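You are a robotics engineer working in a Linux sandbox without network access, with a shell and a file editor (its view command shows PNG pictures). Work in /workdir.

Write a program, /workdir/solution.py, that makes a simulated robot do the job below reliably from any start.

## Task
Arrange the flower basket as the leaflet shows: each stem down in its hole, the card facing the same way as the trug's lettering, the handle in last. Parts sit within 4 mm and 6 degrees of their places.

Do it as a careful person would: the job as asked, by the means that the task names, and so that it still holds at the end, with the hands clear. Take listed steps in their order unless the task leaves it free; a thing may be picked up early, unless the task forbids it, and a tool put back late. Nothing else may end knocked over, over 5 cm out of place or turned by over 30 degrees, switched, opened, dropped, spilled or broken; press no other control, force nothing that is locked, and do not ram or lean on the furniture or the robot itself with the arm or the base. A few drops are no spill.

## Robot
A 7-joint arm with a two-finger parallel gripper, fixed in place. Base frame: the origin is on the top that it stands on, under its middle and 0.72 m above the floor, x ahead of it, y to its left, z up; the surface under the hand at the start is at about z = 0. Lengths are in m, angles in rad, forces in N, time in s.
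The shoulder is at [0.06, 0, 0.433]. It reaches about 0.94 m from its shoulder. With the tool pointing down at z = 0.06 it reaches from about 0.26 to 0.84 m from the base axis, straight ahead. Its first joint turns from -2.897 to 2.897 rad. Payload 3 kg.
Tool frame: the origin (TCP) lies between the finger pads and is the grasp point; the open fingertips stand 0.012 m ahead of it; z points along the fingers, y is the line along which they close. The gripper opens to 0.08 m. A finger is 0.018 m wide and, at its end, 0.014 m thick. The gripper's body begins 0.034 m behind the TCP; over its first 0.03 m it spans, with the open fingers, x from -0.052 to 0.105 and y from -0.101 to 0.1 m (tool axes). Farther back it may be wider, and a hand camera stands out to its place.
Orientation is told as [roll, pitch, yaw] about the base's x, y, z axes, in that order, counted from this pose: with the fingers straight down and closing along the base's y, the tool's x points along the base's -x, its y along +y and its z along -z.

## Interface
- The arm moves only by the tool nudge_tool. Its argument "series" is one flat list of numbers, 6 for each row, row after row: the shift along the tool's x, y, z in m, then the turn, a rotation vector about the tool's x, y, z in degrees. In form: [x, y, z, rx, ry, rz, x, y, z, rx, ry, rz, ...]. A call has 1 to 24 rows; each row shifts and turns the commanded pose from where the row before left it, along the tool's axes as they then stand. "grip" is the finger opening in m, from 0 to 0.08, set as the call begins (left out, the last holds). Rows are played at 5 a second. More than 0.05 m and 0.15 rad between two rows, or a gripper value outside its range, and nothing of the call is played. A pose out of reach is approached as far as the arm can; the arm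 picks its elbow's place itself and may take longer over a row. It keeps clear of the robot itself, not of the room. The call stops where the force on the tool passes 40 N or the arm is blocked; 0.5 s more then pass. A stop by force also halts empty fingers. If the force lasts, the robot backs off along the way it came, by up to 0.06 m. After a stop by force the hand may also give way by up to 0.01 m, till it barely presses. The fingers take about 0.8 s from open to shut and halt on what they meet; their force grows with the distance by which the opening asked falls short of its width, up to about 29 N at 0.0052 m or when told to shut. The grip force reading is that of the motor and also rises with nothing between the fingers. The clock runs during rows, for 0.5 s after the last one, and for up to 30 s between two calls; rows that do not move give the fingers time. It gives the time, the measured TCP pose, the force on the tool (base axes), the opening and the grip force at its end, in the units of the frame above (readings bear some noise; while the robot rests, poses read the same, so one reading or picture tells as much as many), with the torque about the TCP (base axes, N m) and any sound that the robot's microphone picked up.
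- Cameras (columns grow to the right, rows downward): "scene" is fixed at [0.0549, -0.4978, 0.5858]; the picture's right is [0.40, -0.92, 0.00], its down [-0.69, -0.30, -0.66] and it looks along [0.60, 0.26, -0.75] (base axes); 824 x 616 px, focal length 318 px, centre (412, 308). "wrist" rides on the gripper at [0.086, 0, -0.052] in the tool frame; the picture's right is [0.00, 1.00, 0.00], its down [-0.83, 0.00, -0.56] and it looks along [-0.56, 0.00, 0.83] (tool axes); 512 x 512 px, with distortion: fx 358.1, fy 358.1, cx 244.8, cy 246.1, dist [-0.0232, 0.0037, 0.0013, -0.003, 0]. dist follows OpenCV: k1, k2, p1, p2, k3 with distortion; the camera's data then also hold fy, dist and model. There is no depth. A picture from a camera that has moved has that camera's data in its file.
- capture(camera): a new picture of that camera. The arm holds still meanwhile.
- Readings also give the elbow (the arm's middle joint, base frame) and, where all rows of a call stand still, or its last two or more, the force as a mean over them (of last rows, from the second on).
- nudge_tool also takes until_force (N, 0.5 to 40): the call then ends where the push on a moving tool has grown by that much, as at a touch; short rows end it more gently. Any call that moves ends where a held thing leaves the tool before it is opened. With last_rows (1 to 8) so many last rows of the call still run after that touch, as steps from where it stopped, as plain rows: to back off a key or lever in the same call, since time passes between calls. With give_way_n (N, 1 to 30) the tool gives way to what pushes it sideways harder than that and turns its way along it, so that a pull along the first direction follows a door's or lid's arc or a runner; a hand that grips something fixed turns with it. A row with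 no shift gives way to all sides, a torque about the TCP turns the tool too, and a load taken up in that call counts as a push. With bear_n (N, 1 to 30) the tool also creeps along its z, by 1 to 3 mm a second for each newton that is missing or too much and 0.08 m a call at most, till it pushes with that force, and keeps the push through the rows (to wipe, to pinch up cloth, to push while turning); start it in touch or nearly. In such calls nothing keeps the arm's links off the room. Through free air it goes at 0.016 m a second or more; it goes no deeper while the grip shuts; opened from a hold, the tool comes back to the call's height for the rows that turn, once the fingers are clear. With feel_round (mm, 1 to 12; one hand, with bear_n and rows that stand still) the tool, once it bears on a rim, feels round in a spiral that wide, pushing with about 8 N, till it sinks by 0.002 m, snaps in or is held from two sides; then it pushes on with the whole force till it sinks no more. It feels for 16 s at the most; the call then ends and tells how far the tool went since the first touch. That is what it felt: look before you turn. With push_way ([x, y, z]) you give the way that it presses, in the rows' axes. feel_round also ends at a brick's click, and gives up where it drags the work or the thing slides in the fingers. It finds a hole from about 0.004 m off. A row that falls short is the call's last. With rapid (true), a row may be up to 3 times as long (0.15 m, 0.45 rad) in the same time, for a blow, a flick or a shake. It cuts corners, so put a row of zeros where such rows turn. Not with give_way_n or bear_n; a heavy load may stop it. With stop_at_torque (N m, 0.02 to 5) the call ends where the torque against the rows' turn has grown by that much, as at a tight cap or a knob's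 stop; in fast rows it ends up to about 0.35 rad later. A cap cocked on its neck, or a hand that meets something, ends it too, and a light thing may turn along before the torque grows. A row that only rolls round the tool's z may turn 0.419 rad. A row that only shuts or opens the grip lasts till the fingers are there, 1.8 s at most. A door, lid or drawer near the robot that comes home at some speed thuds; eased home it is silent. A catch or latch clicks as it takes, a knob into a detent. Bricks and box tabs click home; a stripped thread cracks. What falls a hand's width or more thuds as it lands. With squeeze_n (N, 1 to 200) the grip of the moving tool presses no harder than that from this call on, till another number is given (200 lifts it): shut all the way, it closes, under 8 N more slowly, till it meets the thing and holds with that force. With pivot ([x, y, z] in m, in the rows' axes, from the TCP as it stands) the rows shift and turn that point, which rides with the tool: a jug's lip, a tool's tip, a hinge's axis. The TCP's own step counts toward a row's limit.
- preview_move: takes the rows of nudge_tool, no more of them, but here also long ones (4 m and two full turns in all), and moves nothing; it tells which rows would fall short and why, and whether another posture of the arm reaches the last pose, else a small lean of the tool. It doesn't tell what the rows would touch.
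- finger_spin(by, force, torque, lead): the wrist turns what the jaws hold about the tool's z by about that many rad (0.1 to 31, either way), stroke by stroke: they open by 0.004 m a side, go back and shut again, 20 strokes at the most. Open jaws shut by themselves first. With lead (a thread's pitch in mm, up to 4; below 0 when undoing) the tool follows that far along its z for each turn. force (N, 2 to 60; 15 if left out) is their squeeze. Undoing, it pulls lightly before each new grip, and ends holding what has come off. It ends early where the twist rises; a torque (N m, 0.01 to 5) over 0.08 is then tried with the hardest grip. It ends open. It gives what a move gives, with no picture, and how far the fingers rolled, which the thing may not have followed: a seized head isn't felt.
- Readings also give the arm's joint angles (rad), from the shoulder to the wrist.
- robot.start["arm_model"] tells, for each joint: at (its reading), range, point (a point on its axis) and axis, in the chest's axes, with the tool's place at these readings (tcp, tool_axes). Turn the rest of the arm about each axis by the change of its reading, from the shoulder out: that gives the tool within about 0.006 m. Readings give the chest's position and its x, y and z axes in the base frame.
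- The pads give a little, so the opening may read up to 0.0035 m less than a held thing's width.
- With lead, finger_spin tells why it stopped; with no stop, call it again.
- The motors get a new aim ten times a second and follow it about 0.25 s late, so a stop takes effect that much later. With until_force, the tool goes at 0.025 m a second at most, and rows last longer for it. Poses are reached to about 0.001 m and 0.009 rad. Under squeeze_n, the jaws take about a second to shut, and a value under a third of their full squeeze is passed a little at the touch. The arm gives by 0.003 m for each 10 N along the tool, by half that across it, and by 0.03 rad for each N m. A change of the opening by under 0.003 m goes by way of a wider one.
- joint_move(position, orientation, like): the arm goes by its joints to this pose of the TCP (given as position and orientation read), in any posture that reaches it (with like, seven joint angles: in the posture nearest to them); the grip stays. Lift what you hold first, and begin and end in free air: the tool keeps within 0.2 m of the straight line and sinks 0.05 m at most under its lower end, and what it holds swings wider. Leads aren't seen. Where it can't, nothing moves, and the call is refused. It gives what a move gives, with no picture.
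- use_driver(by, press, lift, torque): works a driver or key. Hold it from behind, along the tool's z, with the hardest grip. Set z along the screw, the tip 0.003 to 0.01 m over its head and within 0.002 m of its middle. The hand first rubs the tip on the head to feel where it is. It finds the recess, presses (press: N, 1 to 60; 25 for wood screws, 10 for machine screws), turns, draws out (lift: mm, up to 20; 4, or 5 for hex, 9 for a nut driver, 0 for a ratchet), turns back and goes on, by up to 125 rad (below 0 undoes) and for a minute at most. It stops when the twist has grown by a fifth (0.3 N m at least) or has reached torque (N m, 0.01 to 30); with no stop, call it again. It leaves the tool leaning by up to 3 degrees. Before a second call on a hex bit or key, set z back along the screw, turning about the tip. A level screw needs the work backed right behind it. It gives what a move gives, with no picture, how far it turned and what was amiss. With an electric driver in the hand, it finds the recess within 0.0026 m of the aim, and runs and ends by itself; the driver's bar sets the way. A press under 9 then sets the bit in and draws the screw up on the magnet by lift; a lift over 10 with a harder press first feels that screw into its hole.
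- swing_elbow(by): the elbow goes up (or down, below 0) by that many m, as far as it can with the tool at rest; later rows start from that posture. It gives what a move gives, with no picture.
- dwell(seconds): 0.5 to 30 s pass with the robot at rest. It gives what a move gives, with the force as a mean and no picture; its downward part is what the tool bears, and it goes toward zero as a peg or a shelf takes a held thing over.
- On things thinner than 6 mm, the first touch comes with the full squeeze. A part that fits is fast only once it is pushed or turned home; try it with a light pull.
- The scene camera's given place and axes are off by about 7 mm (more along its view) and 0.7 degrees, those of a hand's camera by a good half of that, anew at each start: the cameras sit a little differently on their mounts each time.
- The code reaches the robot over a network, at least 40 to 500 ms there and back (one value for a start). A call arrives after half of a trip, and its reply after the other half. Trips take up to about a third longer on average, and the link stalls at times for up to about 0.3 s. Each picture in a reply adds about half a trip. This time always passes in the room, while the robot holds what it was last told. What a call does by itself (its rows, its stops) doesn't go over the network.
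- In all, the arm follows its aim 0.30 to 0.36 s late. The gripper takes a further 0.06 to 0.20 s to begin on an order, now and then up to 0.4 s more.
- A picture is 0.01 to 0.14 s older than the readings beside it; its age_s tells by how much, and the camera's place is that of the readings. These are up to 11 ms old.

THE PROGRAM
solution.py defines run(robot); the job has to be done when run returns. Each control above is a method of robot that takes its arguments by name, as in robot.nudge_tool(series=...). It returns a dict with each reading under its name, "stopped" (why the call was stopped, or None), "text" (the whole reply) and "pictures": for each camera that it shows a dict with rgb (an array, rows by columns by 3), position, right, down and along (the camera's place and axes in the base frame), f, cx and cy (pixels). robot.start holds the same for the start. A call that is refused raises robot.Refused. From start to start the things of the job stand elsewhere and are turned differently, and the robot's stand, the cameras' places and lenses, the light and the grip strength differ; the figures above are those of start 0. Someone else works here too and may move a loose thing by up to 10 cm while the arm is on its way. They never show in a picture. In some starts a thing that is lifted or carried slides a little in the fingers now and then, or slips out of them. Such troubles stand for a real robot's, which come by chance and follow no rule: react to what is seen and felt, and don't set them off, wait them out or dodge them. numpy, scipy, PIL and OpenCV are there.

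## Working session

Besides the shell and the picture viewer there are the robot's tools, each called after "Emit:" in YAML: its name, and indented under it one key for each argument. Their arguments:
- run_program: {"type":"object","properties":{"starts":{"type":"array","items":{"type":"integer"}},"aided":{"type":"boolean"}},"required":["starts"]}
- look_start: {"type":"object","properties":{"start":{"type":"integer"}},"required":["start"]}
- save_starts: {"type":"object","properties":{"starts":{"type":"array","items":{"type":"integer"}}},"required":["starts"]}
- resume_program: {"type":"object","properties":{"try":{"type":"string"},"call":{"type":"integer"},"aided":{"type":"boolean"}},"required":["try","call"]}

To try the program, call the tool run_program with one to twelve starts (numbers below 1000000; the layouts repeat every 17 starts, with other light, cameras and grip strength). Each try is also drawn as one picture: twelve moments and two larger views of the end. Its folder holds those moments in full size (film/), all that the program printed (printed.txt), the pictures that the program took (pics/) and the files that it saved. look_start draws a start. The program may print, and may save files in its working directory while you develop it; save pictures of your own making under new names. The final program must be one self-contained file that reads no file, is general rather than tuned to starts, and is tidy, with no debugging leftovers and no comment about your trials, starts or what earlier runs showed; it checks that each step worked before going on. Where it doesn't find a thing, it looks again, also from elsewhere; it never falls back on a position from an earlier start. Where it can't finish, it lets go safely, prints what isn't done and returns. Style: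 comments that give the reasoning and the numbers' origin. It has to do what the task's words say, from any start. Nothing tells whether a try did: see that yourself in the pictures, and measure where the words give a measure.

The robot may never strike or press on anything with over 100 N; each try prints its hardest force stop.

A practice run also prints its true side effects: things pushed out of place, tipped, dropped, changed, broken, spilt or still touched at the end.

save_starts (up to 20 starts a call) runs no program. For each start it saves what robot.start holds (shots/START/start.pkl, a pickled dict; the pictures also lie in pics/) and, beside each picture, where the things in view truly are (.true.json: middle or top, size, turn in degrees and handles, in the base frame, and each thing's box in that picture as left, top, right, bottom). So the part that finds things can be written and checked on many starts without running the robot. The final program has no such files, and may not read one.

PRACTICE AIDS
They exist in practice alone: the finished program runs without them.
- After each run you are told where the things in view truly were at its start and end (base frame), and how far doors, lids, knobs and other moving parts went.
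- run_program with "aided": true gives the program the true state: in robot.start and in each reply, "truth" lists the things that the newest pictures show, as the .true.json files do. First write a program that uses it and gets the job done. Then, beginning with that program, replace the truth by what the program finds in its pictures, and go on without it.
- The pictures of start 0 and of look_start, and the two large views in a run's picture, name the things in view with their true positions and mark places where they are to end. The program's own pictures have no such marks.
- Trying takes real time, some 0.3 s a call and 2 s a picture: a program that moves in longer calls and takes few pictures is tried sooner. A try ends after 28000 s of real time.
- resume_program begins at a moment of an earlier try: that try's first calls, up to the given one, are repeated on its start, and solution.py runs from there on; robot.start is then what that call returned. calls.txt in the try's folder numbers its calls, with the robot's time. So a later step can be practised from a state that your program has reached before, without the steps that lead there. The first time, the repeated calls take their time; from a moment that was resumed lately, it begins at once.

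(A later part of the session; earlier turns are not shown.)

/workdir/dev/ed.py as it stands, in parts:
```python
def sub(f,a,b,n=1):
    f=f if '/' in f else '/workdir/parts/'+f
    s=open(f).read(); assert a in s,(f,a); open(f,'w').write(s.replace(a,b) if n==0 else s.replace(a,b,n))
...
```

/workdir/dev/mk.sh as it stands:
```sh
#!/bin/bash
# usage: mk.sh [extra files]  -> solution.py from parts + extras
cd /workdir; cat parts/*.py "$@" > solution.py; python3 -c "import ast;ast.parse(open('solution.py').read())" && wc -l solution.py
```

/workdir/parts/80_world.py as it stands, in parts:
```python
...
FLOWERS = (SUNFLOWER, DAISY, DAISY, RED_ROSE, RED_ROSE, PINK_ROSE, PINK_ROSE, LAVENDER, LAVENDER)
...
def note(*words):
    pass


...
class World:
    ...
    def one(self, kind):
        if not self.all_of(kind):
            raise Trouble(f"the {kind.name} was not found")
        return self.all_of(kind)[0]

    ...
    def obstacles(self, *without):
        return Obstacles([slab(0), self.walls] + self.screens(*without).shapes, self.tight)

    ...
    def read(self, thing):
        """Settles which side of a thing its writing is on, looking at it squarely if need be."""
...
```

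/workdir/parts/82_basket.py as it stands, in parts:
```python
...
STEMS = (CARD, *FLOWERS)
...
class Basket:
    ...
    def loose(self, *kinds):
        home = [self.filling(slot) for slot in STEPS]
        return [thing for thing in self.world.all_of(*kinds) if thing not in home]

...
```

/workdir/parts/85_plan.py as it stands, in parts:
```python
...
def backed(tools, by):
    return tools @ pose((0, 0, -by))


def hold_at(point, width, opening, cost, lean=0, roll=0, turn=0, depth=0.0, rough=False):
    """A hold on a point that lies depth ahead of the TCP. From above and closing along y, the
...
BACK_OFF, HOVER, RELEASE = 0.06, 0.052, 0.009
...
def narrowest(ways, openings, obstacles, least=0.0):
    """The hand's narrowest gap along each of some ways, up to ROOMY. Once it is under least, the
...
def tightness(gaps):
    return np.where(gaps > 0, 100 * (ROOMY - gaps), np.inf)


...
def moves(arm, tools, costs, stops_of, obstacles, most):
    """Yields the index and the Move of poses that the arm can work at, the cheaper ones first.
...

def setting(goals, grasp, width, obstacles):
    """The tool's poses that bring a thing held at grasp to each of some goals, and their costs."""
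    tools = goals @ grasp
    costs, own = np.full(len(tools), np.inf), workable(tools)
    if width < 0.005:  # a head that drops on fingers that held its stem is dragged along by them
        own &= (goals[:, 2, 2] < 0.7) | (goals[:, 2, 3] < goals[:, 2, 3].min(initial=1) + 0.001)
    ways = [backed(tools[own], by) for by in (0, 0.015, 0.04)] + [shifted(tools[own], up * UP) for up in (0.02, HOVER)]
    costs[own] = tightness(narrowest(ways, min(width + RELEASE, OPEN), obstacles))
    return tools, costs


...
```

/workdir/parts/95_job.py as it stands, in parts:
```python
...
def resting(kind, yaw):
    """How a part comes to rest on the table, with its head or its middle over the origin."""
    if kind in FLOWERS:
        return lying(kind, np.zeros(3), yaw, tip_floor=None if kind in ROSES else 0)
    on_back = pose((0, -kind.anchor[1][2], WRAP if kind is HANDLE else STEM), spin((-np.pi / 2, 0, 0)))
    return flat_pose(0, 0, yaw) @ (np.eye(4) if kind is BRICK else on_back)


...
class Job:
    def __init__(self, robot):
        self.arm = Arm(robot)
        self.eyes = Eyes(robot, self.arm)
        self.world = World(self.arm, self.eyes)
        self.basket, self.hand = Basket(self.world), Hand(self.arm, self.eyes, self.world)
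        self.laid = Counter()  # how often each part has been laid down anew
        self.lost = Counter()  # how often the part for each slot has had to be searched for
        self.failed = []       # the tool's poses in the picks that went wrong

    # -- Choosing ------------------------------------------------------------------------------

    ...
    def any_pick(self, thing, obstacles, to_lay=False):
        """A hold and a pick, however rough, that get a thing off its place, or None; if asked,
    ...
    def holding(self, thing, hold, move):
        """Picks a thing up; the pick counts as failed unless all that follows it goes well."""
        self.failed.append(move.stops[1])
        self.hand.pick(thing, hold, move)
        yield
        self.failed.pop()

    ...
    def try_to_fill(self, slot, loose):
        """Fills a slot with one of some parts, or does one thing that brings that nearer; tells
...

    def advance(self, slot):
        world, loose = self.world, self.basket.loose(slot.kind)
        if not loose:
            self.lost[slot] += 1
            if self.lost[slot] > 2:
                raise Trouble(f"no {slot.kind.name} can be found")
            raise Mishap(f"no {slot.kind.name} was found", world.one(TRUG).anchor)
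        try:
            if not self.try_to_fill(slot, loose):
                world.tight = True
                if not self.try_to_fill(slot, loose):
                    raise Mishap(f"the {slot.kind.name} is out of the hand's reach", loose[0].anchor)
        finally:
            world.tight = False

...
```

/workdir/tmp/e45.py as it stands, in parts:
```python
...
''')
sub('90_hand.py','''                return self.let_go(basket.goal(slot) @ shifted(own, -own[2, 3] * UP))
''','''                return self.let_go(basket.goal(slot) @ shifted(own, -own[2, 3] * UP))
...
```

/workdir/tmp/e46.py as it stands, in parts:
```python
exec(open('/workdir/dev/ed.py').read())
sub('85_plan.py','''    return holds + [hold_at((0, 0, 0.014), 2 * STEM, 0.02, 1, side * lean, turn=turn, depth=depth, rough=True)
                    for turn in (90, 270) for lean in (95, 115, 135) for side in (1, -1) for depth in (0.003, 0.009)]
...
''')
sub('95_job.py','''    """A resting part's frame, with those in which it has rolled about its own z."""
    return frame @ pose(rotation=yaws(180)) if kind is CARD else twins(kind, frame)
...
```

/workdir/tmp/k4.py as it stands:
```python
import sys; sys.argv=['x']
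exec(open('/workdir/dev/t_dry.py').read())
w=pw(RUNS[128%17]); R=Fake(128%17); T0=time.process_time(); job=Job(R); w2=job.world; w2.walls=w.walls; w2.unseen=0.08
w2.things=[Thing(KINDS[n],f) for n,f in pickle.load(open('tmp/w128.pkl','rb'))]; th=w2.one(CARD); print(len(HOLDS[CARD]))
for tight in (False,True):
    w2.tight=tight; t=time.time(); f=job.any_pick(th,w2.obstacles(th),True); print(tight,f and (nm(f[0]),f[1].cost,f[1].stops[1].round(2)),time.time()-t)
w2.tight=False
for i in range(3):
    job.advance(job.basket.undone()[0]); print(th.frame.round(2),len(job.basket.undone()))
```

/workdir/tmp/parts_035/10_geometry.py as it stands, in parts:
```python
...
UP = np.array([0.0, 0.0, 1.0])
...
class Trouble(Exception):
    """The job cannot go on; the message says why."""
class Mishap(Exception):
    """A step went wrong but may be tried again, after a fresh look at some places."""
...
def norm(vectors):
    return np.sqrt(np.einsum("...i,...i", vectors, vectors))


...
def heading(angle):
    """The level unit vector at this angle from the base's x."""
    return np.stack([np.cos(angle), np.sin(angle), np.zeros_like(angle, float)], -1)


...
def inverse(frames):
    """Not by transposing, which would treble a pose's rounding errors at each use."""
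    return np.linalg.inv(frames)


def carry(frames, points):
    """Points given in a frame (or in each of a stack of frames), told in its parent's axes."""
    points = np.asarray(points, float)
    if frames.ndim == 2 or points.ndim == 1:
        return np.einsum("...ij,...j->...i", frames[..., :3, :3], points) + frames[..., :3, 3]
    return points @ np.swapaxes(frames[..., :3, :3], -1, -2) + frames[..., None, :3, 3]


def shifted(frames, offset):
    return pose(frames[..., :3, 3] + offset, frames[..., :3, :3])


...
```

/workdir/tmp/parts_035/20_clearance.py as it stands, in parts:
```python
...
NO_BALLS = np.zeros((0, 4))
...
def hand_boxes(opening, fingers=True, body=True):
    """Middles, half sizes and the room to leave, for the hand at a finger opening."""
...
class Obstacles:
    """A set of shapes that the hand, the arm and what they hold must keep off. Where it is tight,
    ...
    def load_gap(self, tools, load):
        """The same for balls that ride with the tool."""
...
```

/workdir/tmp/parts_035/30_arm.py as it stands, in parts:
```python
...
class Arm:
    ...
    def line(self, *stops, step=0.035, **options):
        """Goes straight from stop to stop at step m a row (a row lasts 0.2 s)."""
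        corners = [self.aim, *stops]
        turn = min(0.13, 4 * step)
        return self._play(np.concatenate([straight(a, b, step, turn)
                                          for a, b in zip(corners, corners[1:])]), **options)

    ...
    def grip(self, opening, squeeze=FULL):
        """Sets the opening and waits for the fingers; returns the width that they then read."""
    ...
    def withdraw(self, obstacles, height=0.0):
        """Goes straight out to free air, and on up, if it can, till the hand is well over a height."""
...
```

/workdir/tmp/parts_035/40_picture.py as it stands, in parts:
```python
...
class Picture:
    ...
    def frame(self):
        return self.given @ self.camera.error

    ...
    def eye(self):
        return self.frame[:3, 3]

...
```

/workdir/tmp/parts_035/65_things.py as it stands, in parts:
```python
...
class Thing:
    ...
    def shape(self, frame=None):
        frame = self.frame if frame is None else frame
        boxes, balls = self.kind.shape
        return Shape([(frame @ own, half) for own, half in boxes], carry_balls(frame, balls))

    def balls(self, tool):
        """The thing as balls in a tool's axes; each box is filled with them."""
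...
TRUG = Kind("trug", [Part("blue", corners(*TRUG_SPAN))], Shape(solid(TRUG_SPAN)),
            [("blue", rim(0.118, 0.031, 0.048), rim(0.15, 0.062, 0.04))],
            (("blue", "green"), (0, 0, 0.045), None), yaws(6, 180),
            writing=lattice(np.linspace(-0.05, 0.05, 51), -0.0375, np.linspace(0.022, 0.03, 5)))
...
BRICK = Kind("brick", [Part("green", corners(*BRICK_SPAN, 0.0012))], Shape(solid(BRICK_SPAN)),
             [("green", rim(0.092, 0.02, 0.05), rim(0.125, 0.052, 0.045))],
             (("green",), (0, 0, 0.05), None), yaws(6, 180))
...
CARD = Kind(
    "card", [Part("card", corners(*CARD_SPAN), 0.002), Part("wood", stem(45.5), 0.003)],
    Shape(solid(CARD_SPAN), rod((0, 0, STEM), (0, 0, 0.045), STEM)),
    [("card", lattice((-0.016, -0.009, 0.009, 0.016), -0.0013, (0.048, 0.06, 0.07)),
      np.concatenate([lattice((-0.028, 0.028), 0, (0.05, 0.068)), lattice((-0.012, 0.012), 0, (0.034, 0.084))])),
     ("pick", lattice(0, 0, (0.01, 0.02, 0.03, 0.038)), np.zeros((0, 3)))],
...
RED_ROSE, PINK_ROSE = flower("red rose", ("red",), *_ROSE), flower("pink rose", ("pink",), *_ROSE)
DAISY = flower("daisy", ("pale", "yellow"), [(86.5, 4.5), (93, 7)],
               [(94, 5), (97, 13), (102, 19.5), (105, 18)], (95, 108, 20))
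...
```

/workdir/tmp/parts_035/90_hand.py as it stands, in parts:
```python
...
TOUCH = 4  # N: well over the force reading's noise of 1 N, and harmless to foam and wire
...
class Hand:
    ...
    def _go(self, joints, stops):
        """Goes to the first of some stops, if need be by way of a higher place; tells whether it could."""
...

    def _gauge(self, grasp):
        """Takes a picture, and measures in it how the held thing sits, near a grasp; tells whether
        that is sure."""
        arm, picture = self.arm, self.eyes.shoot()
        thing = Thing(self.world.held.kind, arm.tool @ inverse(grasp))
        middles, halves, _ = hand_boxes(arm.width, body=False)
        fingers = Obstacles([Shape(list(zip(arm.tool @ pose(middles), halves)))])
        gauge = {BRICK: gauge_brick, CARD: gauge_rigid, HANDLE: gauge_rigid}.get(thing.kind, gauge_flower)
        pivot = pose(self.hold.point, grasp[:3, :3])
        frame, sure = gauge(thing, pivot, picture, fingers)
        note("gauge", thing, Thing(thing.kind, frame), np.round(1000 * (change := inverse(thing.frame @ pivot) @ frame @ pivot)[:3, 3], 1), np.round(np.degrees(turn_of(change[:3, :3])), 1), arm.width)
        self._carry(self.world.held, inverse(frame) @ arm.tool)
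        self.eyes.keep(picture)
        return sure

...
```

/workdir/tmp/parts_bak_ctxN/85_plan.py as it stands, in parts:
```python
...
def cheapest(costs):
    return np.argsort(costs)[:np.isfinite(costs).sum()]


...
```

```bash
cd /workdir; export OMP_NUM_THREADS=1; cp tmp/parts_035/85_plan.py tmp/parts_035/95_job.py parts/; cat > tmp/e47.py <<'EOF'
exec(open('/workdir/dev/ed.py').read())
sub('85_plan.py','''def setting(goals, grasp, width, obstacles):
''','''def best_push(arm, thing, obstacles):
    """The Move in which the shut fingers come down beside a thing and push it about 5 cm toward
    free table, or None. It may not run into more than it touches now."""
    around, ways = Obstacles(obstacles.shapes[1:]), heading(np.arange(16) * np.pi / 8)
    now, *later = (around.load_gap(shifted(thing.frame, by * ways), thing.balls(thing.frame))
                   for by in (0, 0.01, 0.03, 0.05))
    gains = np.where(np.min(later, 0) > np.minimum(now, 0) - 0.002, later[-1], -np.inf)
    hands = np.array([hold_at((0, 0, 0), 0, 0, 0, *angles, depth=0.008).tool
                      for angles in itertools.product((0, -30, 30), (0, -20, 20), range(0, 360, 30))])
    middles, halves, _ = hand_boxes(0, body=False)
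    lowest = hands[:, 2, 3] + (hands[:, 2, :3] @ middles.T - np.abs(hands[:, 2, :3]) @ halves.T).min(1)
    points, starts, ends, costs = thing.balls(np.eye(4))[:, :3], [], [], []
    for way, (x, y, z) in itertools.product(cheapest(-gains)[:8], points[::len(points) // 8 + 1]):
        # The fingertips pass 12 mm under the point, or just over the table. Far from its middle
        # a thing would only turn.
        tools = shifted(hands, (x, y, max(z - 0.012, 0.002)) - lowest[:, None] * UP)
        starts += list(shifted(tools, -0.03 * ways[way]))
        ends += list(shifted(tools, 0.04 * ways[way]))
        costs += [40 * (0.06 - gains[way]) + 20 * norm(thing.middle - (x, y, z)) + 20 * z] * len(tools)
    starts, ends, costs = np.reshape(starts, (-1, 4, 4)), np.reshape(ends, (-1, 4, 4)), np.array(costs)
    coming = [backed(starts, by) for by in (0, 0.02, 0.04, BACK_OFF)]
    costs += tightness(narrowest(coming + [ends, (starts + ends) / 2, backed(ends, 0.04)], 0, obstacles))
    own = np.flatnonzero(np.isfinite(costs))
    costs[own] += tightness(narrowest([way[own] for way in coming], 0, Obstacles([thing.shape()])))
    shut = arm.holding(0, NO_BALLS)

    def stops_of(index):
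        return [coming[-1][index], starts[index], ends[index]], shut, shut

    return next((move for _, move in moves(arm, starts, costs, stops_of, obstacles, 240)), None)


def setting(goals, grasp, width, obstacles):
''')
sub('90_hand.py','''    def _gauge(self, grasp):
''','''    def push(self, move):
        """Pushes with the shut fingers, no harder than a touch, and draws them back."""
        arm = self.arm
        arm.withdraw(self.world.obstacles())
        arm.grip(0)
        if self._go(move.joints, move.stops):
            arm.line(*move.stops[1:], step=0.004, until_force=TOUCH)
            arm.line(backed(arm.aim, 0.04), step=0.008, until_force=2 * TOUCH)

    def _gauge(self, grasp):
''')
sub('95_job.py','''                if not self.try_to_fill(slot, loose):
                    raise Mishap(f"the {slot.kind.name} is out of the hand's reach", loose[0].anchor)
''','''                if not self.try_to_fill(slot, loose):
                    self.dislodge(min(loose, key=self.stuck.__getitem__))
''')
sub('95_job.py','''    def advance(self, slot):
''','''    def dislodge(self, thing):
        """A part that no hold fits is looked at afresh and, if that has not helped, pushed out of its corner."""
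        self.stuck[thing] += 1
        move = self.stuck[thing] > 1 and thing.kind in STEMS and not thing.upright \\
            and best_push(self.arm, thing, self.world.obstacles(thing))
        note("PUSH", thing, move and move.cost, move and np.array(move.stops)[:, :3, 3].round(3).tolist())
        if not move:
            raise Mishap(f"the {thing.kind.name} is out of the hand's reach", thing.anchor)
        self.hand.push(move)
        self.world.things.remove(thing)
        raise Mishap(f"the {thing.kind.name} had to be pushed out of a corner", thing.anchor)

    def advance(self, slot):
''')
sub('95_job.py','''        self.laid = Counter()  # how often each part has been laid down anew
        self.lost = Counter()  # how often the part for each slot has had to be searched for
        self.failed = []       # the tool's poses in the picks that went wrong
''','''        self.laid = Counter()   # how often each part has been laid down anew
        self.stuck = Counter()  # how often no hold has fitted each part
        self.lost = Counter()   # how often the part for each slot has had to be searched for
        self.failed = []        # the tool's poses in the picks that went wrong
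''')
EOF
python3 tmp/e47.py; cat > tmp/k6.py <<'EOF'
exec(open('tmp/k4.py').read().split('for tight')[0])
w2.tight=True; t=time.time(); m=best_push(job.arm,th,w2.obstacles(th)); print(time.time()-t,m and m.cost)
B=inverse(w2.one(TRUG).frame)
for s in m.stops: print((B@s)[:3,3].round(3),(B@s)[:3,2].round(2),(B@s)[:3,1].round(2))
print(carry(B,th.balls(np.eye(4))[:,:3]).round(3).tolist())
job.hand.push(m); print((B@job.arm.tool)[:3,3])
# flat cards and flowers along the trug's wall
for kind in (CARD,DAISY,RED_ROSE):
  for yaw in (0,1.0,2.2,4.0):
    x=Thing(kind,w2.one(TRUG).frame@shifted(resting(kind,yaw),(0,0.1,0))); d=carry(B,x.points)[:,1].min()-0.039; x.frame=w2.one(TRUG).frame@shifted(B@x.frame,(0,-d,0))
    ob=w2.obstacles(th); p=job.any_pick(x,ob,True); t=time.time(); m=best_push(job.arm,x,ob)
    print(kind.name,yaw,bool(p),m and (round(m.cost,2),(B@m.stops[1])[:3,3].round(3),(B@m.stops[2])[:3,3].round(3)),round(time.time()-t,1))
EOF
timeout 170 python3 -W ignore tmp/k6.py; grep -n "def grip" -A22 parts/30_arm.py; grep -n "def line" -A14 parts/30_arm.py; cat dev/x_run.py | cut -c1-200 | tail -32
```

```text
216
0.6781661510467529 3.030575077758087
[-0.113  0.086  0.075] [ 0.1  -0.49 -0.87] [-0.98 -0.2   0.  ]
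[-0.107  0.056  0.023] [ 0.1  -0.49 -0.87] [-0.98 -0.2   0.  ]
[-0.041  0.079  0.023] [ 0.1  -0.49 -0.87] [-0.98 -0.2   0.  ]
[[-0.089, 0.034, 0.058], [-0.087, 0.036, 0.055], [-0.085, 0.037, 0.052], [-0.084, 0.039, 0.049], [-0.082, 0.041, 0.045], [-0.08, 0.043, 0.042], [-0.079, 0.044, 0.039], [-0.077, 0.046, 0.036], [-0.075, 0.048, 0.033], [-0.073, 0.049, 0.03], [-0.072, 0.051, 0.027], [-0.07, 0.053, 0.024], [-0.057, 0.042, 0.02], [-0.055, 0.044, 0.017], [-0.054, 0.046, 0.013], [-0.052, 0.047, 0.009], [-0.05, 0.049, 0.006], [-0.048, 0.051, 0.002], [-0.057, 0.042, 0.02], [-0.055, 0.044, 0.017], [-0.054, 0.046, 0.013], [-0.052, 0.047, 0.009], [-0.05, 0.049, 0.006], [-0.048, 0.051, 0.002], [-0.061, 0.045, 0.02], [-0.059, 0.047, 0.017], [-0.057, 0.049, 0.013], [-0.055, 0.051, 0.01], [-0.053, 0.053, 0.006], [-0.051, 0.055, 0.002], [-0.061, 0.045, 0.02], [-0.059, 0.047, 0.017], [-0.057, 0.049, 0.013], [-0.055, 0.051, 0.01], [-0.053, 0.053, 0.006], [-0.051, 0.055, 0.002], [-0.064, 0.048, 0.02], [-0.062, 0.05, 0.017], [-0.06, 0.052, 0.013], [-0.058, 0.054, 0.01], [-0.056, 0.056, 0.006], [-0.055, 0.058, 0.002], [-0.064, 0.048, 0.02], [-0.062, 0.05, 0.017], [-0.06, 0.052, 0.013], [-0.058, 0.054, 0.01], [-0.056, 0.056, 0.006], [-0.055, 0.058, 0.002], [-0.068, 0.052, 0.02], [-0.066, 0.054, 0.017], [-0.064, 0.056, 0.013], [-0.062, 0.058, 0.01], [-0.06, 0.06, 0.006], [-0.058, 0.062, 0.003], [-0.068, 0.052, 0.02], [-0.066, 0.054, 0.017], [-0.064, 0.056, 0.013], [-0.062, 0.058, 0.01], [-0.06, 0.06, 0.006], [-0.058, 0.062, 0.003], [-0.071, 0.055, 0.02], [-0.069, 0.057, 0.017], [-0.067, 0.059, 0.013], [-0.065, 0.061, 0.01], [-0.063, 0.063, 0.006], [-0.061, 0.065, 0.003], [-0.071, 0.055, 0.02], [-0.069, 0.057, 0.017], [-0.067, 0.059, 0.013], [-0.065, 0.061, 0.01], [-0.063, 0.063, 0.006], [-0.061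, 0.065, 0.003], [-0.074, 0.059, 0.02], [-0.073, 0.061, 0.017], [-0.071, 0.063, 0.013], [-0.069, 0.065, 0.01], [-0.067, 0.067, 0.006], [-0.065, 0.069, 0.003], [-0.074, 0.059, 0.02], [-0.073, 0.061, 0.017], [-0.071, 0.063, 0.013], [-0.069, 0.065, 0.01], [-0.067, 0.067, 0.006], [-0.065, 0.069, 0.003], [-0.078, 0.062, 0.021], [-0.076, 0.064, 0.017], [-0.074, 0.066, 0.013], [-0.072, 0.068, 0.01], [-0.07, 0.07, 0.006], [-0.068, 0.072, 0.003], [-0.078, 0.062, 0.021], [-0.076, 0.064, 0.017], [-0.074, 0.066, 0.013], [-0.072, 0.068, 0.01], [-0.07, 0.07, 0.006], [-0.068, 0.072, 0.003], [-0.081, 0.066, 0.021], [-0.079, 0.068, 0.017], [-0.077, 0.07, 0.013], [-0.075, 0.072, 0.01], [-0.074, 0.074, 0.006], [-0.072, 0.076, 0.003], [-0.081, 0.066, 0.021], [-0.079, 0.068, 0.017], [-0.077, 0.07, 0.013], [-0.075, 0.072, 0.01], [-0.074, 0.074, 0.006], [-0.072, 0.076, 0.003]]
[-0.045  0.099  0.058]
card 0 True (np.float64(1.62), array([0.029, 0.068, 0.021]), array([-0.018,  0.12 ,  0.021])) 0.8
card 1.0 True (np.float64(2.4), array([0.045, 0.067, 0.017]), array([-0.019,  0.097,  0.017])) 0.7
card 2.2 True (np.float64(2.03), array([0.064, 0.079, 0.021]), array([0.017, 0.131, 0.021])) 0.6
card 4.0 True (np.float64(2.27), array([-0.063,  0.084,  0.021]), array([-0.011,  0.131,  0.021])) 0.5
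daisy 0 True (np.float64(3.48), array([-0.033,  0.058,  0.043]), array([0.033, 0.081, 0.043])) 0.6
daisy 1.0 True (np.float64(2.89), array([-0.034,  0.108,  0.029]), array([0.032, 0.131, 0.029])) 0.5
daisy 2.2 True (np.float64(2.46), array([0.061, 0.068, 0.021]), array([-0.002,  0.099,  0.021])) 0.5
daisy 4.0 True (np.float64(2.5), array([0.062, 0.083, 0.017]), array([-0.001,  0.114,  0.017])) 0.5
red rose 0 True (np.float64(3.32), array([0.029, 0.066, 0.024]), array([-0.041,  0.07 ,  0.024])) 0.8
red rose 1.0 True (np.float64(2.0), array([0.027, 0.063, 0.024]), array([-0.02 ,  0.115,  0.024])) 1.0
red rose 2.2 True (np.float64(2.05), array([-0.034,  0.068,  0.028]), array([0.018, 0.114, 0.028])) 1.1
red rose 4.0 True (np.float64(2.15), array([0.048, 0.064, 0.018]), array([0.002, 0.116, 0.018])) 0.9
192:    def grip(self, opening, squeeze=FULL):
193-        """Sets the opening and waits for the fingers; returns the width that they then read."""
194-        self.opening = float(np.clip(opening, 0, OPEN))
195-        for _ in range(1 if squeeze == FULL else 5):  # they shut slowly for a gentle squeeze
196-            before = self.width
197-            self._play(self.aim[None], rest=0, grip=self.opening, squeeze_n=squeeze)
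198-            if abs(self.width - before) < 0.001:
199-                break
200-        return self.width
201-
202-    def bear(self, force):
203-        """Creeps along the fingers for 2.4 s, till they press with a force."""
204-        self._play(self.aim[None], rest=11, bear_n=force)
205-        self.aim = self.tool
206-
207-    def swing(self, joints, tool):
208-        """Goes by the joints to a pose; tells whether it got there in the posture asked."""
209-        with warnings.catch_warnings(action="ignore"):  # at a pitch of 90 degrees any roll will do
210-            angles = Rotation.from_matrix(tool[:3, :3] @ TOOL_DOWN).as_euler("xyz")
211-        try:
212-            self._read(self.robot.joint_move(position=tool[:3, 3].tolist(),
213-                                             orientation=angles.tolist(), like=joints.tolist()))
214-        except self.robot.Refused:
172:    def line(self, *stops, step=0.035, **options):
173-        """Goes straight from stop to stop at step m a row (a row lasts 0.2 s)."""
174-        corners = [self.aim, *stops]
175-        turn = min(0.13, 4 * step)
176-        return self._play(np.concatenate([straight(a, b, step, turn)
177-                                          for a, b in zip(corners, corners[1:])]), **options)
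178-
179-    def shift(self, offset, **options):
180-        return self.line(shifted(self.aim, offset), **options)
181-
182-    def trim(self, goal, point):
183-        """Brings the tool to goal, as judged at a point that rides with it. Joint friction leaves
184-        about 0.7 mm after any move, and a full correction overshoots, so it makes 70 % at a time."""
185-        for _ in range(4):
186-            at = carry(self.tool, point)

def nm(h):
    H=h.tool; lean=np.degrees(np.arccos(np.clip(-H[2,2],-1,1)))*(1 if H[2,0]<1e-6 else -1)
    return ('rim' if abs(H[2,1])>0.95 else '%d'%round(lean))+'/w%.0f/z%.0f/o%.0f%s'%(1000*h.width,1000*h.point[2],1000*h.opening,'R'*h.rough)
def _key(start): return '%.4f %.4f %.3f'%(start['position'][0],start['position'][1],start['pictures']['wrist']['f'])
def run(robot):
    robot=_Spy(robot); job=Job(robot); world=job.world
    try:
        C=_pickle.loads(_CACHE).get(_key(robot.start)) if '_CACHE' in globals() else None
        if C:
            K={k.name:k for k in (*PARTS,TRUG,RACK,BOARD,LEAFLET)}
            world.things=[Thing(K[n],np.array(f)) for n,f in C['things']]; world.walls=Shape([(np.array(a),np.array(b)) for a,b in C['walls']]); world.unseen=0.08
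            job.eyes.wrist.error=np.array(C['error']); job.eyes.wrist.balance=np.array(C['balance'])
        else:
            world.survey(); _dump(world,'world.pkl')
        for t in world.things: note('START',t)
        job.build()
    except Exception as e: note(_tb.format_exc()); print('EXC',repr(e)[:100])
    try: job.finish()
    except Exception as e: note(_tb.format_exc()); print('EXC2',repr(e)[:100])
    for t in world.things: note('FINAL',t)
    note('cpu',_time.process_time())
    print('undone',len(job.basket.undone()) if world.all_of(TRUG) else 12,'cpu %.0f'%_time.process_time(),'calls',_S['calls'])
    _dump(world,'end.pkl')
```

```bash
cd /workdir; cat > tmp/x_stop.py <<'EOF'

_adv=Job.advance
def _advance(s,slot):
    if slot.kind in FLOWERS or slot.kind is BRICK: raise Trouble('dev stop')
    return _adv(s,slot)
Job.advance=_advance
Job.save_hemmed_in=lambda s:None
EOF
dev/mk.sh dev/x_log.py dev/x_run.py tmp/x_stop.py; grep -n "cap" dev/x_log.py | head -3 | cut -c1-150; sed -n '275,300p' runs/035_start128/calls.txt | tr '\n' ';'
```

```text
3205 solution.py
6:_LOG=open('log.txt','w'); _S=dict(t=0.0,truth=[],calls=0,pics=[],cap=2300)
35:            if _S['t']>_S['cap'] or _time.process_time()>1500: _S['cap']+=40; raise Trouble('dev cap')
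275 469.2 s joint_move;276 470.3 s nudge_tool;277 472.2 s nudge_tool;278 472.7 s preview_move;279 474.4 s nudge_tool;280 474.7 s capture;281 475.2 s preview_move;282 477.6 s nudge_tool;283 477.9 s capture;284 479.0 s preview_move;285 481.5 s joint_move;286 483.9 s joint_move;287 485.4 s nudge_tool;288 485.6 s capture;289 487.5 s nudge_tool;290 488.1 s preview_move;291 490.4 s nudge_tool;292 490.6 s capture;293 492.8 s nudge_tool;294 493.5 s preview_move;295 495.9 s nudge_tool;296 499.0 s joint_move;297 499.2 s capture;298 500.1 s preview_move;299 503.5 s joint_move;300 505.0 s nudge_tool;
```

Emit:
resume_program:
  try: "035_start128"
  call: 320

```text
start 128: the program ran to its end; ended at 2305 s after 1056 calls; force stops 1, the hardest at 40 N; side effects: none; picture: runs/036_start128/film.png
truly, at the start (base frame, m): blue wooden trug middle [0.373, 0.046, 0.025], turned -132.0 degrees; green foam brick middle [0.139, -0.245, 0.037], turned 33.0 degrees; red chenille rose middle [0.576, 0.115, 0.023], turned -169.0 degrees; red chenille rose middle [0.33, 0.238, 0.015], turned 178.0 degrees; pink chenille rose middle [0.769, 0.32, 0.023], turned -112.0 degrees; pink chenille rose middle [0.508, 0.268, 0.044], turned 39.0 degrees; white chenille daisy middle [0.781, 0.179, 0.012], turned 34.0 degrees; white chenille daisy middle [0.523, 0.389, 0.016], turned -135.0 degrees; chenille lavender sprig middle [0.699, 0.252, 0.081], turned -134.0 degrees; chenille lavender sprig middle [0.628, 0.181, 0.081], turned -134.0 degrees; chenille sunflower middle [0.345, 0.309, 0.015], turned 125.0 degrees; greeting card pick middle [0.214, -0.275, 0.045], turned -147.0 degrees; cane handle middle [0.239, -0.315, 0.109], turned -147.0 degrees; basket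 leaflet middle [0.612, -0.114, 0.133], turned -135.0 degrees; flower board middle [0.61, 0.268, 0.017], turned -134.0 degrees
truly, at the end (base frame, m): blue wooden trug middle [0.367, 0.052, 0.025], turned -128.0 degrees; green foam brick middle [0.368, 0.053, 0.041], turned -129.0 degrees; red chenille rose middle [0.58, 0.116, 0.023], turned -169.0 degrees; red chenille rose middle [0.33, 0.238, 0.015], turned 178.0 degrees; pink chenille rose middle [0.767, 0.316, 0.023], turned -112.0 degrees; pink chenille rose middle [0.508, 0.268, 0.044], turned 39.0 degrees; white chenille daisy middle [0.781, 0.179, 0.012], turned 34.0 degrees; white chenille daisy middle [0.523, 0.389, 0.016], turned -135.0 degrees; chenille lavender sprig middle [0.699, 0.252, 0.081], turned -134.0 degrees; chenille lavender sprig middle [0.628, 0.181, 0.081], turned -134.0 degrees; chenille sunflower middle [0.345, 0.309, 0.015], turned 125.0 degrees; greeting card pick middle [0.355, 0.064, 0.079], turned -132.0 degrees; cane handle middle [0.239, -0.315, 0.109], turned -147.0 degrees; handle board middle [0.201, -0.256, 0.018], turned -147.0 degrees; basket leaflet middle [0.612, -0.114, 0.133], turned -135.0 degrees
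Trying again: the card is out of the hand's reach.
Trying again: the card had to be pushed out of a corner.
Trying again: the fingers did not get the card.
Trying again: the card is not in its place.
Trying again: the card is not in its place.
Trying again: there is no room to set the card down as it is held.
Trying again: the card slipped out.
Trying again: the card is not in its place.
Trying again: no card was found.
EXC Trouble('dev cap')
undone 11 cpu 203 calls 1057
```

Emit:
run_program:
  starts: [137]

```text
start 137: the program ran to its end; ended at 127 s after 36 calls; force stops 0; side effects: none; picture: runs/037_start137/film.png
truly, at the start (base frame, m): blue wooden trug middle [0.363, 0.003, 0.025], turned -51.0 degrees; green foam brick middle [0.619, -0.2, 0.037], turned 107.0 degrees; red chenille rose middle [0.196, 0.021, 0.015], turned -34.0 degrees; red chenille rose middle [0.317, 0.316, 0.01], turned 13.0 degrees; pink chenille rose middle [0.301, -0.043, 0.015], turned 89.0 degrees; pink chenille rose middle [0.206, 0.442, 0.015], turned -111.0 degrees; white chenille daisy middle [0.39, 0.206, 0.012], turned -170.0 degrees; white chenille daisy middle [0.203, 0.114, 0.016], turned -50.0 degrees; chenille lavender sprig middle [0.196, 0.346, 0.081], turned -45.0 degrees; chenille lavender sprig middle [0.266, 0.273, 0.081], turned -45.0 degrees; chenille sunflower middle [0.124, 0.398, 0.019], turned -156.0 degrees; greeting card pick middle [0.688, -0.155, 0.045], turned -74.0 degrees; cane handle middle [0.733, -0.142, 0.109], turned -74.0 degrees; basket leaflet middle [0.5, 0.302, 0.133], turned -45.0 degrees
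truly, at the end (base frame, m): blue wooden trug middle [0.363, 0.003, 0.025], turned -51.0 degrees; green foam brick middle [0.619, -0.2, 0.037], turned 107.0 degrees; red chenille rose middle [0.196, 0.021, 0.015], turned -34.0 degrees; red chenille rose middle [0.317, 0.316, 0.01], turned 13.0 degrees; pink chenille rose middle [0.301, -0.043, 0.015], turned 89.0 degrees; pink chenille rose middle [0.206, 0.442, 0.015], turned -111.0 degrees; white chenille daisy middle [0.39, 0.206, 0.012], turned -170.0 degrees; white chenille daisy middle [0.203, 0.114, 0.016], turned -50.0 degrees; chenille lavender sprig middle [0.196, 0.346, 0.081], turned -45.0 degrees; chenille lavender sprig middle [0.266, 0.273, 0.081], turned -45.0 degrees; chenille sunflower middle [0.124, 0.398, 0.019], turned -156.0 degrees; greeting card pick middle [0.688, -0.155, 0.045], turned -74.0 degrees; cane handle middle [0.733, -0.142, 0.109], turned -74.0 degrees; basket leaflet middle [0.5, 0.302, 0.133], turned -45.0 degrees; flower board middle [0.179, 0.257, 0.017], turned -45.0 degrees
  return _methods._mean(a, axis=axis, dtype=dtype,
  ret = ret.dtype.type(ret / rcount)
solution.py:1463: RuntimeWarning: Mean of empty slice.
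  fits.append((unit(red) @ unit(raised - raised.mean()), kind, board.frame @ turn))
  return _methods._mean(a, axis=axis, dtype=dtype,
  ret = ret.dtype.type(ret / rcount)
solution.py:1463: RuntimeWarning: Mean of empty slice.
  fits.append((unit(red) @ unit(raised - raised.mean()), kind, board.frame @ turn))
EXC Trouble('the trug, the boards and the leaflet were not all found')
undone 12 cpu 145 calls 36
```

```bash
cd /workdir; cp tmp/solution_035.py solution.py; cut -c1-230 runs/037_start137/log.txt | grep -v "^ \|Traceback" | head -50; echo; grep -nE "PUSH|PLAN|LAY ANEW|MISHAP|felt|stopped.*limit|card turn|stays <card|settle <card|front <card" runs/036_start128/log.txt | cut -c1-200 | head -75
```

```text
[1|0|2] rows [ 1.4998 -0.4762 -0.5566  2.5451  0.1041  1.4967  0.6183]
[1|0|6] no route [ 1.419 -0.164 -0.531  2.299 -0.099  0.986  0.949] [ 0.4353 -0.4397  0.4367  2.5234  0.3908  1.6021  0.2739]
[1|0|6] rows [ 1.4998 -0.4762 -0.5566  2.5451  0.1041  1.4967  0.6183]
[1|0|9] no route [ 1.419 -0.164 -0.531  2.299 -0.099  0.986  0.949] [ 0.4353 -0.4397  0.4367  2.5234  0.3908  1.6021  0.2739]
[1|0|13] no route [ 1.419 -0.164 -0.531  2.299 -0.099  0.986  0.949] [ 0.4331 -0.3904  0.4892  2.4898  0.0637  1.5334 -0.7054]
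[1|0|17] no route [ 1.419 -0.164 -0.531  2.299 -0.099  0.986  0.949] [ 0.4331 -0.3904  0.4892  2.4898  0.0637  1.5334 -0.7054]
[1|0|17] sweep [0.16  0.25  0.015] 81 81
[1|0|17] rows [ 1.6521 -0.5808 -0.6393  2.6678 -0.1176  1.2571 -0.3056]
[1|0|22] no route [ 1.419 -0.164 -0.531  2.299 -0.099  0.986  0.949] [ 0.9697 -0.4673  0.0245  2.665   0.1946  1.2703 -0.603 ]
[1|0|22] rows [ 1.6521 -0.5808 -0.6393  2.6678 -0.1176  1.2571 -0.3056]
[1|0|25] no route [ 1.419 -0.164 -0.531  2.299 -0.099  0.986  0.949] [ 0.9697 -0.4673  0.0245  2.665   0.1946  1.2703 -0.603 ]
[1|0|29] no route [ 1.419 -0.164 -0.531  2.299 -0.099  0.986  0.949] [ 0.5251 -0.622   0.3282  2.5778  0.2884  1.5227 -0.8097]
[1|0|33] no route [ 1.419 -0.164 -0.531  2.299 -0.099  0.986  0.949] [ 0.5251 -0.622   0.3282  2.5778  0.2884  1.5227 -0.8097]
[1|0|33] sweep [0.1   0.4   0.015] 16 16
[2|0|33] rows [ 1.5527 -0.6659 -0.5304  2.6703 -0.085   1.4287  0.2463]
[2|0|37] no route [ 1.419 -0.164 -0.531  2.299 -0.099  0.986  0.949] [ 0.5851 -0.612   0.3681  2.6569  0.3178  1.4929 -0.2064]
[2|0|37] rows [ 1.5527 -0.6659 -0.5304  2.6703 -0.085   1.4287  0.2463]
[2|0|42] no route [ 1.419 -0.164 -0.531  2.299 -0.099  0.986  0.949] [ 0.5851 -0.612   0.3681  2.6569  0.3178  1.4929 -0.2064]
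[2|0|42] rows [ 1.6344 -0.5024 -0.5336  2.5443 -0.2071  1.4729 -0.2121]
[2|0|45] no route [ 1.419 -0.164 -0.531  2.299 -0.099  0.986  0.949] [ 1.0622 -0.4314 -0.0016  2.5505 -0.0207  1.4445 -0.4199]
[2|0|45] rows [ 1.6344 -0.5024 -0.5336  2.5443 -0.2071  1.4729 -0.2121]
[2|0|49] no route [ 1.419 -0.164 -0.531  2.299 -0.099  0.986  0.949] [ 1.0622 -0.4314 -0.0016  2.5505 -0.0207  1.4445 -0.4199]
[2|0|49] sweep [0.16  0.31  0.015] 203 203
[2|0|49] rows [ 1.5418 -0.389  -0.446   2.5082 -0.2304  1.6075  0.3896]
[4|50|49] went [1] True [ 1.534 -0.387 -0.442  2.506 -0.23   1.607  0.387]
[5|50|49] sweep [0.28  0.16  0.015] 134 43
[5|50|50] rows [ 1.8279 -0.3948 -0.8073  2.6009 -0.0873  1.1489 -0.971 ]
[5|50|54] no route [ 1.534 -0.387 -0.442  2.506 -0.23   1.607  0.387] [ 0.9921 -0.2739  0.0263  2.5976  0.1958  1.164  -1.2199]
[5|50|54] rows [ 1.8279 -0.3948 -0.8073  2.6009 -0.0873  1.1489 -0.971 ]
[5|50|58] no route [ 1.534 -0.387 -0.442  2.506 -0.23   1.607  0.387] [ 0.9921 -0.2739  0.0263  2.5976  0.1958  1.164  -1.2199]
[5|50|62] no route [ 1.534 -0.387 -0.442  2.506 -0.23   1.607  0.387] [ 0.7739 -0.5648  0.3275  2.8376  0.3521  0.9254 -1.726 ]
[5|50|67] no route [ 1.534 -0.387 -0.442  2.506 -0.23   1.607  0.387] [ 0.7739 -0.5648  0.3275  2.8376  0.3521  0.9254 -1.726 ]
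[5|50|67] sweep [0.01  0.4   0.015] 43 43
[5|50|67] rows [ 1.5637 -0.655  -0.5802  2.5869  0.002   1.2771  0.1464]
[5|50|72] no route [ 1.534 -0.387 -0.442  2.506 -0.23   1.607  0.387] [ 0.5698 -0.5644  0.3069  2.5617  0.4522  1.3984 -0.2929]
[5|50|72] rows [ 1.5637 -0.655  -0.5802  2.5869  0.002   1.2771  0.1464]
[5|50|76] no route [ 1.534 -0.387 -0.442  2.506 -0.23   1.607  0.387] [ 0.5698 -0.5644  0.3069  2.5617  0.4522  1.3984 -0.2929]
[5|50|76] rows [ 1.7284 -0.4766 -0.6677  2.4026 -0.3238  1.2713 -0.7031]
[5|50|80] no route [ 1.534 -0.387 -0.442  2.506 -0.23   1.607  0.387] [ 0.9924 -0.369  -0.0041  2.4145 -0.0431  1.2179 -0.9518]
[5|50|80] rows [ 1.7284 -0.4766 -0.6677  2.4026 -0.3238  1.2713 -0.7031]
[5|50|84] no route [ 1.534 -0.387 -0.442  2.506 -0.23   1.607  0.387] [ 0.9924 -0.369  -0.0041  2.4145 -0.0431  1.2179 -0.9518]
[5|50|84] sweep [0.19  0.49  0.015] 17 17
[5|50|85] big <trug [ 0.361 -0.001  0.025] z[ 0. -0.  1.]> 0.815
[5|50|85] rows [ 1.5783 -0.6729 -0.5773  2.6618 -0.3169  1.5174 -0.2157]
[5|50|89] no route [ 1.534 -0.387 -0.442  2.506 -0.23   1.607  0.387] [ 0.5363 -0.6132  0.3953  2.6752  0.1065  1.4546 -0.7036]
[5|50|89] rows [ 1.5783 -0.6729 -0.5773  2.6618 -0.3169  1.5174 -0.2157]
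[5|50|93] no route [ 1.534 -0.387 -0.442  2.506 -0.23   1.607  0.387] [ 0.5363 -0.6132  0.3953  2.6752  0.1065  1.4546 -0.7036]
[5|50|93] rows [ 1.6961 -0.5928 -0.57    2.6159 -0.4606  1.4749 -0.6107]
[5|50|97] no route [ 1.534 -0.387 -0.442  2.506 -0.23   1.607  0.387] [ 1.103  -0.5015 -0.0219  2.6369 -0.2355  1.3718 -0.8504]
[5|50|97] rows [ 1.6961 -0.5928 -0.57    2.6159 -0.4606  1.4749 -0.6107]

45:[70|675|13] settle <card [ 0.213 -0.276  0.045] z[ 0.01 -0.01  1.  ]> 2 0.0576 0.153 [-0.11  0.19  0.18]
64:[99|722|18] settle <card [ 0.213 -0.276  0.045] z[ 0.   -0.01  1.  ]> 2 0.0689 0.153 [-0.03  0.2   0.18]
65:[99|722|18] settle <card [0.459 0.068 0.03 ] z[ 0.02 -0.59 -0.81]> 2 0.96 0.914 [0.8  0.79 0.51]
66:[99|722|18] front <card [0.459 0.068 0.03 ] z[ 0.02 -0.59 -0.81]> 2
111:[132|779|30] PLAN card in hole 3 of the front row inf None None False
112:[132|779|30] PLAN card in hole 3 of the front row inf None None False
113:[132|779|30] PLAN card in its hole, facing any way inf None None False
114:[132|779|30] PLAN card in its hole, facing any way inf None None False
115:[132|779|31] PLAN card in its block inf None None False
116:[132|779|31] PLAN card in its block inf None None False
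117:[132|779|41] PLAN card in hole 3 of the front row inf None None True
118:[132|779|41] PLAN card in hole 3 of the front row inf None None True
119:[132|779|41] PLAN card in its hole, facing any way inf None None True
120:[132|779|41] PLAN card in its hole, facing any way inf None None True
121:[132|779|42] PLAN card in its block inf None None True
122:[132|779|42] PLAN card in its block inf None None True
123:[132|779|53] PUSH <card [0.459 0.068 0.03 ] z[ 0.02 -0.59 -0.81]> False False
124:[132|779|53] MISHAP the card is out of the hand's reach
133:[139|811|54] stays <card [0.459 0.067 0.03 ] z[ 0.02 -0.59 -0.81]> <card [0.459 0.067 0.03 ] z[ 0.02 -0.59 -0.81]> 2 0.866 1 True
135:[139|811|54] PLAN card in hole 3 of the front row inf None None False
136:[139|811|54] PLAN card in hole 3 of the front row inf None None False
137:[139|811|54] PLAN card in its hole, facing any way inf None None False
138:[139|811|54] PLAN card in its hole, facing any way inf None None False
139:[139|811|54] PLAN card in its block inf None None False
140:[139|811|54] PLAN card in its block inf None None False
141:[139|811|63] PLAN card in hole 3 of the front row inf None None True
142:[139|811|63] PLAN card in hole 3 of the front row inf None None True
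143:[139|811|63] PLAN card in its hole, facing any way inf None None True
144:[139|811|63] PLAN card in its hole, facing any way inf None None True
145:[139|811|63] PLAN card in its block inf None None True
146:[139|811|63] PLAN card in its block inf None None True
147:[139|811|73] PUSH <card [0.459 0.067 0.03 ] z[ 0.02 -0.59 -0.81]> 2.94 [[0.512, 0.073, 0.075], [0.487, 0.088, 0.023], [0.46, 0.023, 0.023]]
149:[145|849|73] MISHAP the card had to be pushed out of a corner
164:[160|869|76] settle <card [ 0.214 -0.276  0.045] z[ 0.01 -0.01  1.  ]> 2 0.0545 0.154 [-0.04  0.19  0.19]
168:[168|881|77] settle <card [0.457 0.061 0.006] z[-0.36 -0.93 -0.1 ]> 2 0.829 0.933 [0.61 0.73 0.21]
169:[168|881|77] front <card [0.457 0.061 0.006] z[-0.36 -0.93 -0.1 ]> 2
170:[168|881|77] PLAN card in hole 3 of the front row inf None None False
171:[168|881|77] PLAN card in hole 3 of the front row inf None None False
172:[168|881|77] PLAN card in its hole, facing any way inf None None False
173:[168|881|77] PLAN card in its hole, facing any way inf None None False
174:[168|881|77] PLAN card in its block inf None None False
175:[168|881|78] PLAN card in its block inf None None False
176:[168|881|78] LAY ANEW <card [0.457 0.061 0.006] z[-0.36 -0.93 -0.1 ]> -88/w28/z60/o48R 2.12
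178:[173|893|79] stays <card [0.457 0.061 0.006] z[-0.36 -0.93 -0.1 ]> <card [0.46  0.06  0.006] z[-0.4  -0.91 -0.1 ]> 1 0.47 1 True
181:[179|909|79] MISHAP the fingers did not get the card
197:[200|938|81] settle <card [ 0.213 -0.275  0.045] z[ 0.   -0.01  1.  ]> 2 0.0695 0.194 [-0.07  0.22  0.23]
201:[209|951|82] settle <card [0.453 0.074 0.004] z[-0.38 -0.92 -0.02]> 2 0.948 0.992 [0.6  0.62 0.05]
202:[209|951|82] front <card [0.453 0.074 0.004] z[-0.38 -0.92 -0.02]> 2
203:[209|951|82] PLAN card in hole 3 of the front row inf None None False
204:[209|951|83] PLAN card in hole 3 of the front row inf None None False
205:[209|951|83] PLAN card in its hole, facing any way inf None None False
206:[209|951|83] PLAN card in its hole, facing any way inf None None False
207:[209|951|83] PLAN card in its block inf None None False
208:[209|951|83] PLAN card in its block inf None None False
209:[209|951|83] LAY ANEW <card [0.453 0.074 0.004] z[-0.38 -0.92 -0.02]> rim/w28/z60/o45R 2.54
211:[214|962|84] stays <card [0.453 0.074 0.004] z[-0.38 -0.92 -0.02]> <card [0.452 0.075 0.004] z[-0.37 -0.93 -0.02]> 1 0.788 0.33 True
220:[234|1005|86] settle <card [0.561 0.486 0.003] z[0.01 1.   0.04]> 2 0.907 0.934 [0.78 0.82 0.08]
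221:[234|1005|86] front <card [0.561 0.486 0.003] z[0.01 1.   0.04]> 1
222:[234|1005|86] PLAN card in hole 3 of the front row inf None None False
223:[234|1005|87] PLAN card in hole 3 of the front row inf None None False
224:[234|1005|87] PLAN card in its hole, facing any way 1.28 <card [0.561 0.486 0.003] z[0.01 1.   0.04]> 90/w40/z61/o56 False
226:[238|1013|88] stays <card [0.561 0.486 0.003] z[0.01 1.   0.04]> <card [0.561 0.486 0.003] z[0.   1.   0.04]> 1 0.727 1 True
239:[264|1060|92] felt <card [0.361 0.057 0.112] z[ 0.01 -0.    1.  ]> [-0.1  0.5] depth -5.09 of 0.014 False True
242:[271|1069|92] felt <card [0.36  0.061 0.116] z[ 0. -0.  1.]> [4. 0.] depth -8.61 of 0.014 False True
272:[304|1124|103] felt <card [0.361 0.057 0.108] z[ 0.01 -0.    1.  ]> [-0.   0.1] depth -1.39 of 0.021 False True
275:[311|1134|103] felt <card [0.36  0.061 0.109] z[-0.01  0.    1.  ]> [ 3.1 -0.1] depth -1.57 of 0.021 False True
278:[318|1144|103] felt <card [0.363 0.054 0.108] z[0. 0. 1.]> [-4.2 -0.1] depth -1.41 of 0.021 False True
281:[325|1154|103] felt <card [0.359 0.065 0.108] z[-0. -0.  1.]> [ 7.9 -0.5] depth -1.4 of 0.021 False True
284:[332|1164|103] felt <card [0.364 0.05  0.108] z[-0.  0.  1.]> [-8.2 -0. ] depth -1.46 of 0.021 False True
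287:[339|1174|103] felt <card [0.365 0.057 0.108] z[ 0. -0.  1.]> [-1.8 -2.9] depth -1.47 of 0.021 False True
311:[370|1225|110] felt <card [0.361 0.058 0.08 ] z[-0. -0.  1.]> [ 0.2 -0.4] depth 27.5 of 0.028 False False
319:[384|1246|112] card turn <card [0.361 0.057 0.079] z[0.01 0.   1.  ]> 2 0.0705 -0.0748 -0.0595 -0.0484 -0.0355
320:[384|1246|112] stays <card [0.361 0.057 0.079] z[-0.  0.  1.]> <card [0.361 0.057 0.079] z[0. 0. 1.]> 2 0.0833 0.804 True
321:[384|1246|112] MISHAP the card is not in its place
337:[408|1279|115] settle <card [ 0.213 -0.275  0.045] z[ 0.   -0.01  1.  ]> 2 0.0841 0.161 [-0.03  0.2   0.18]
```

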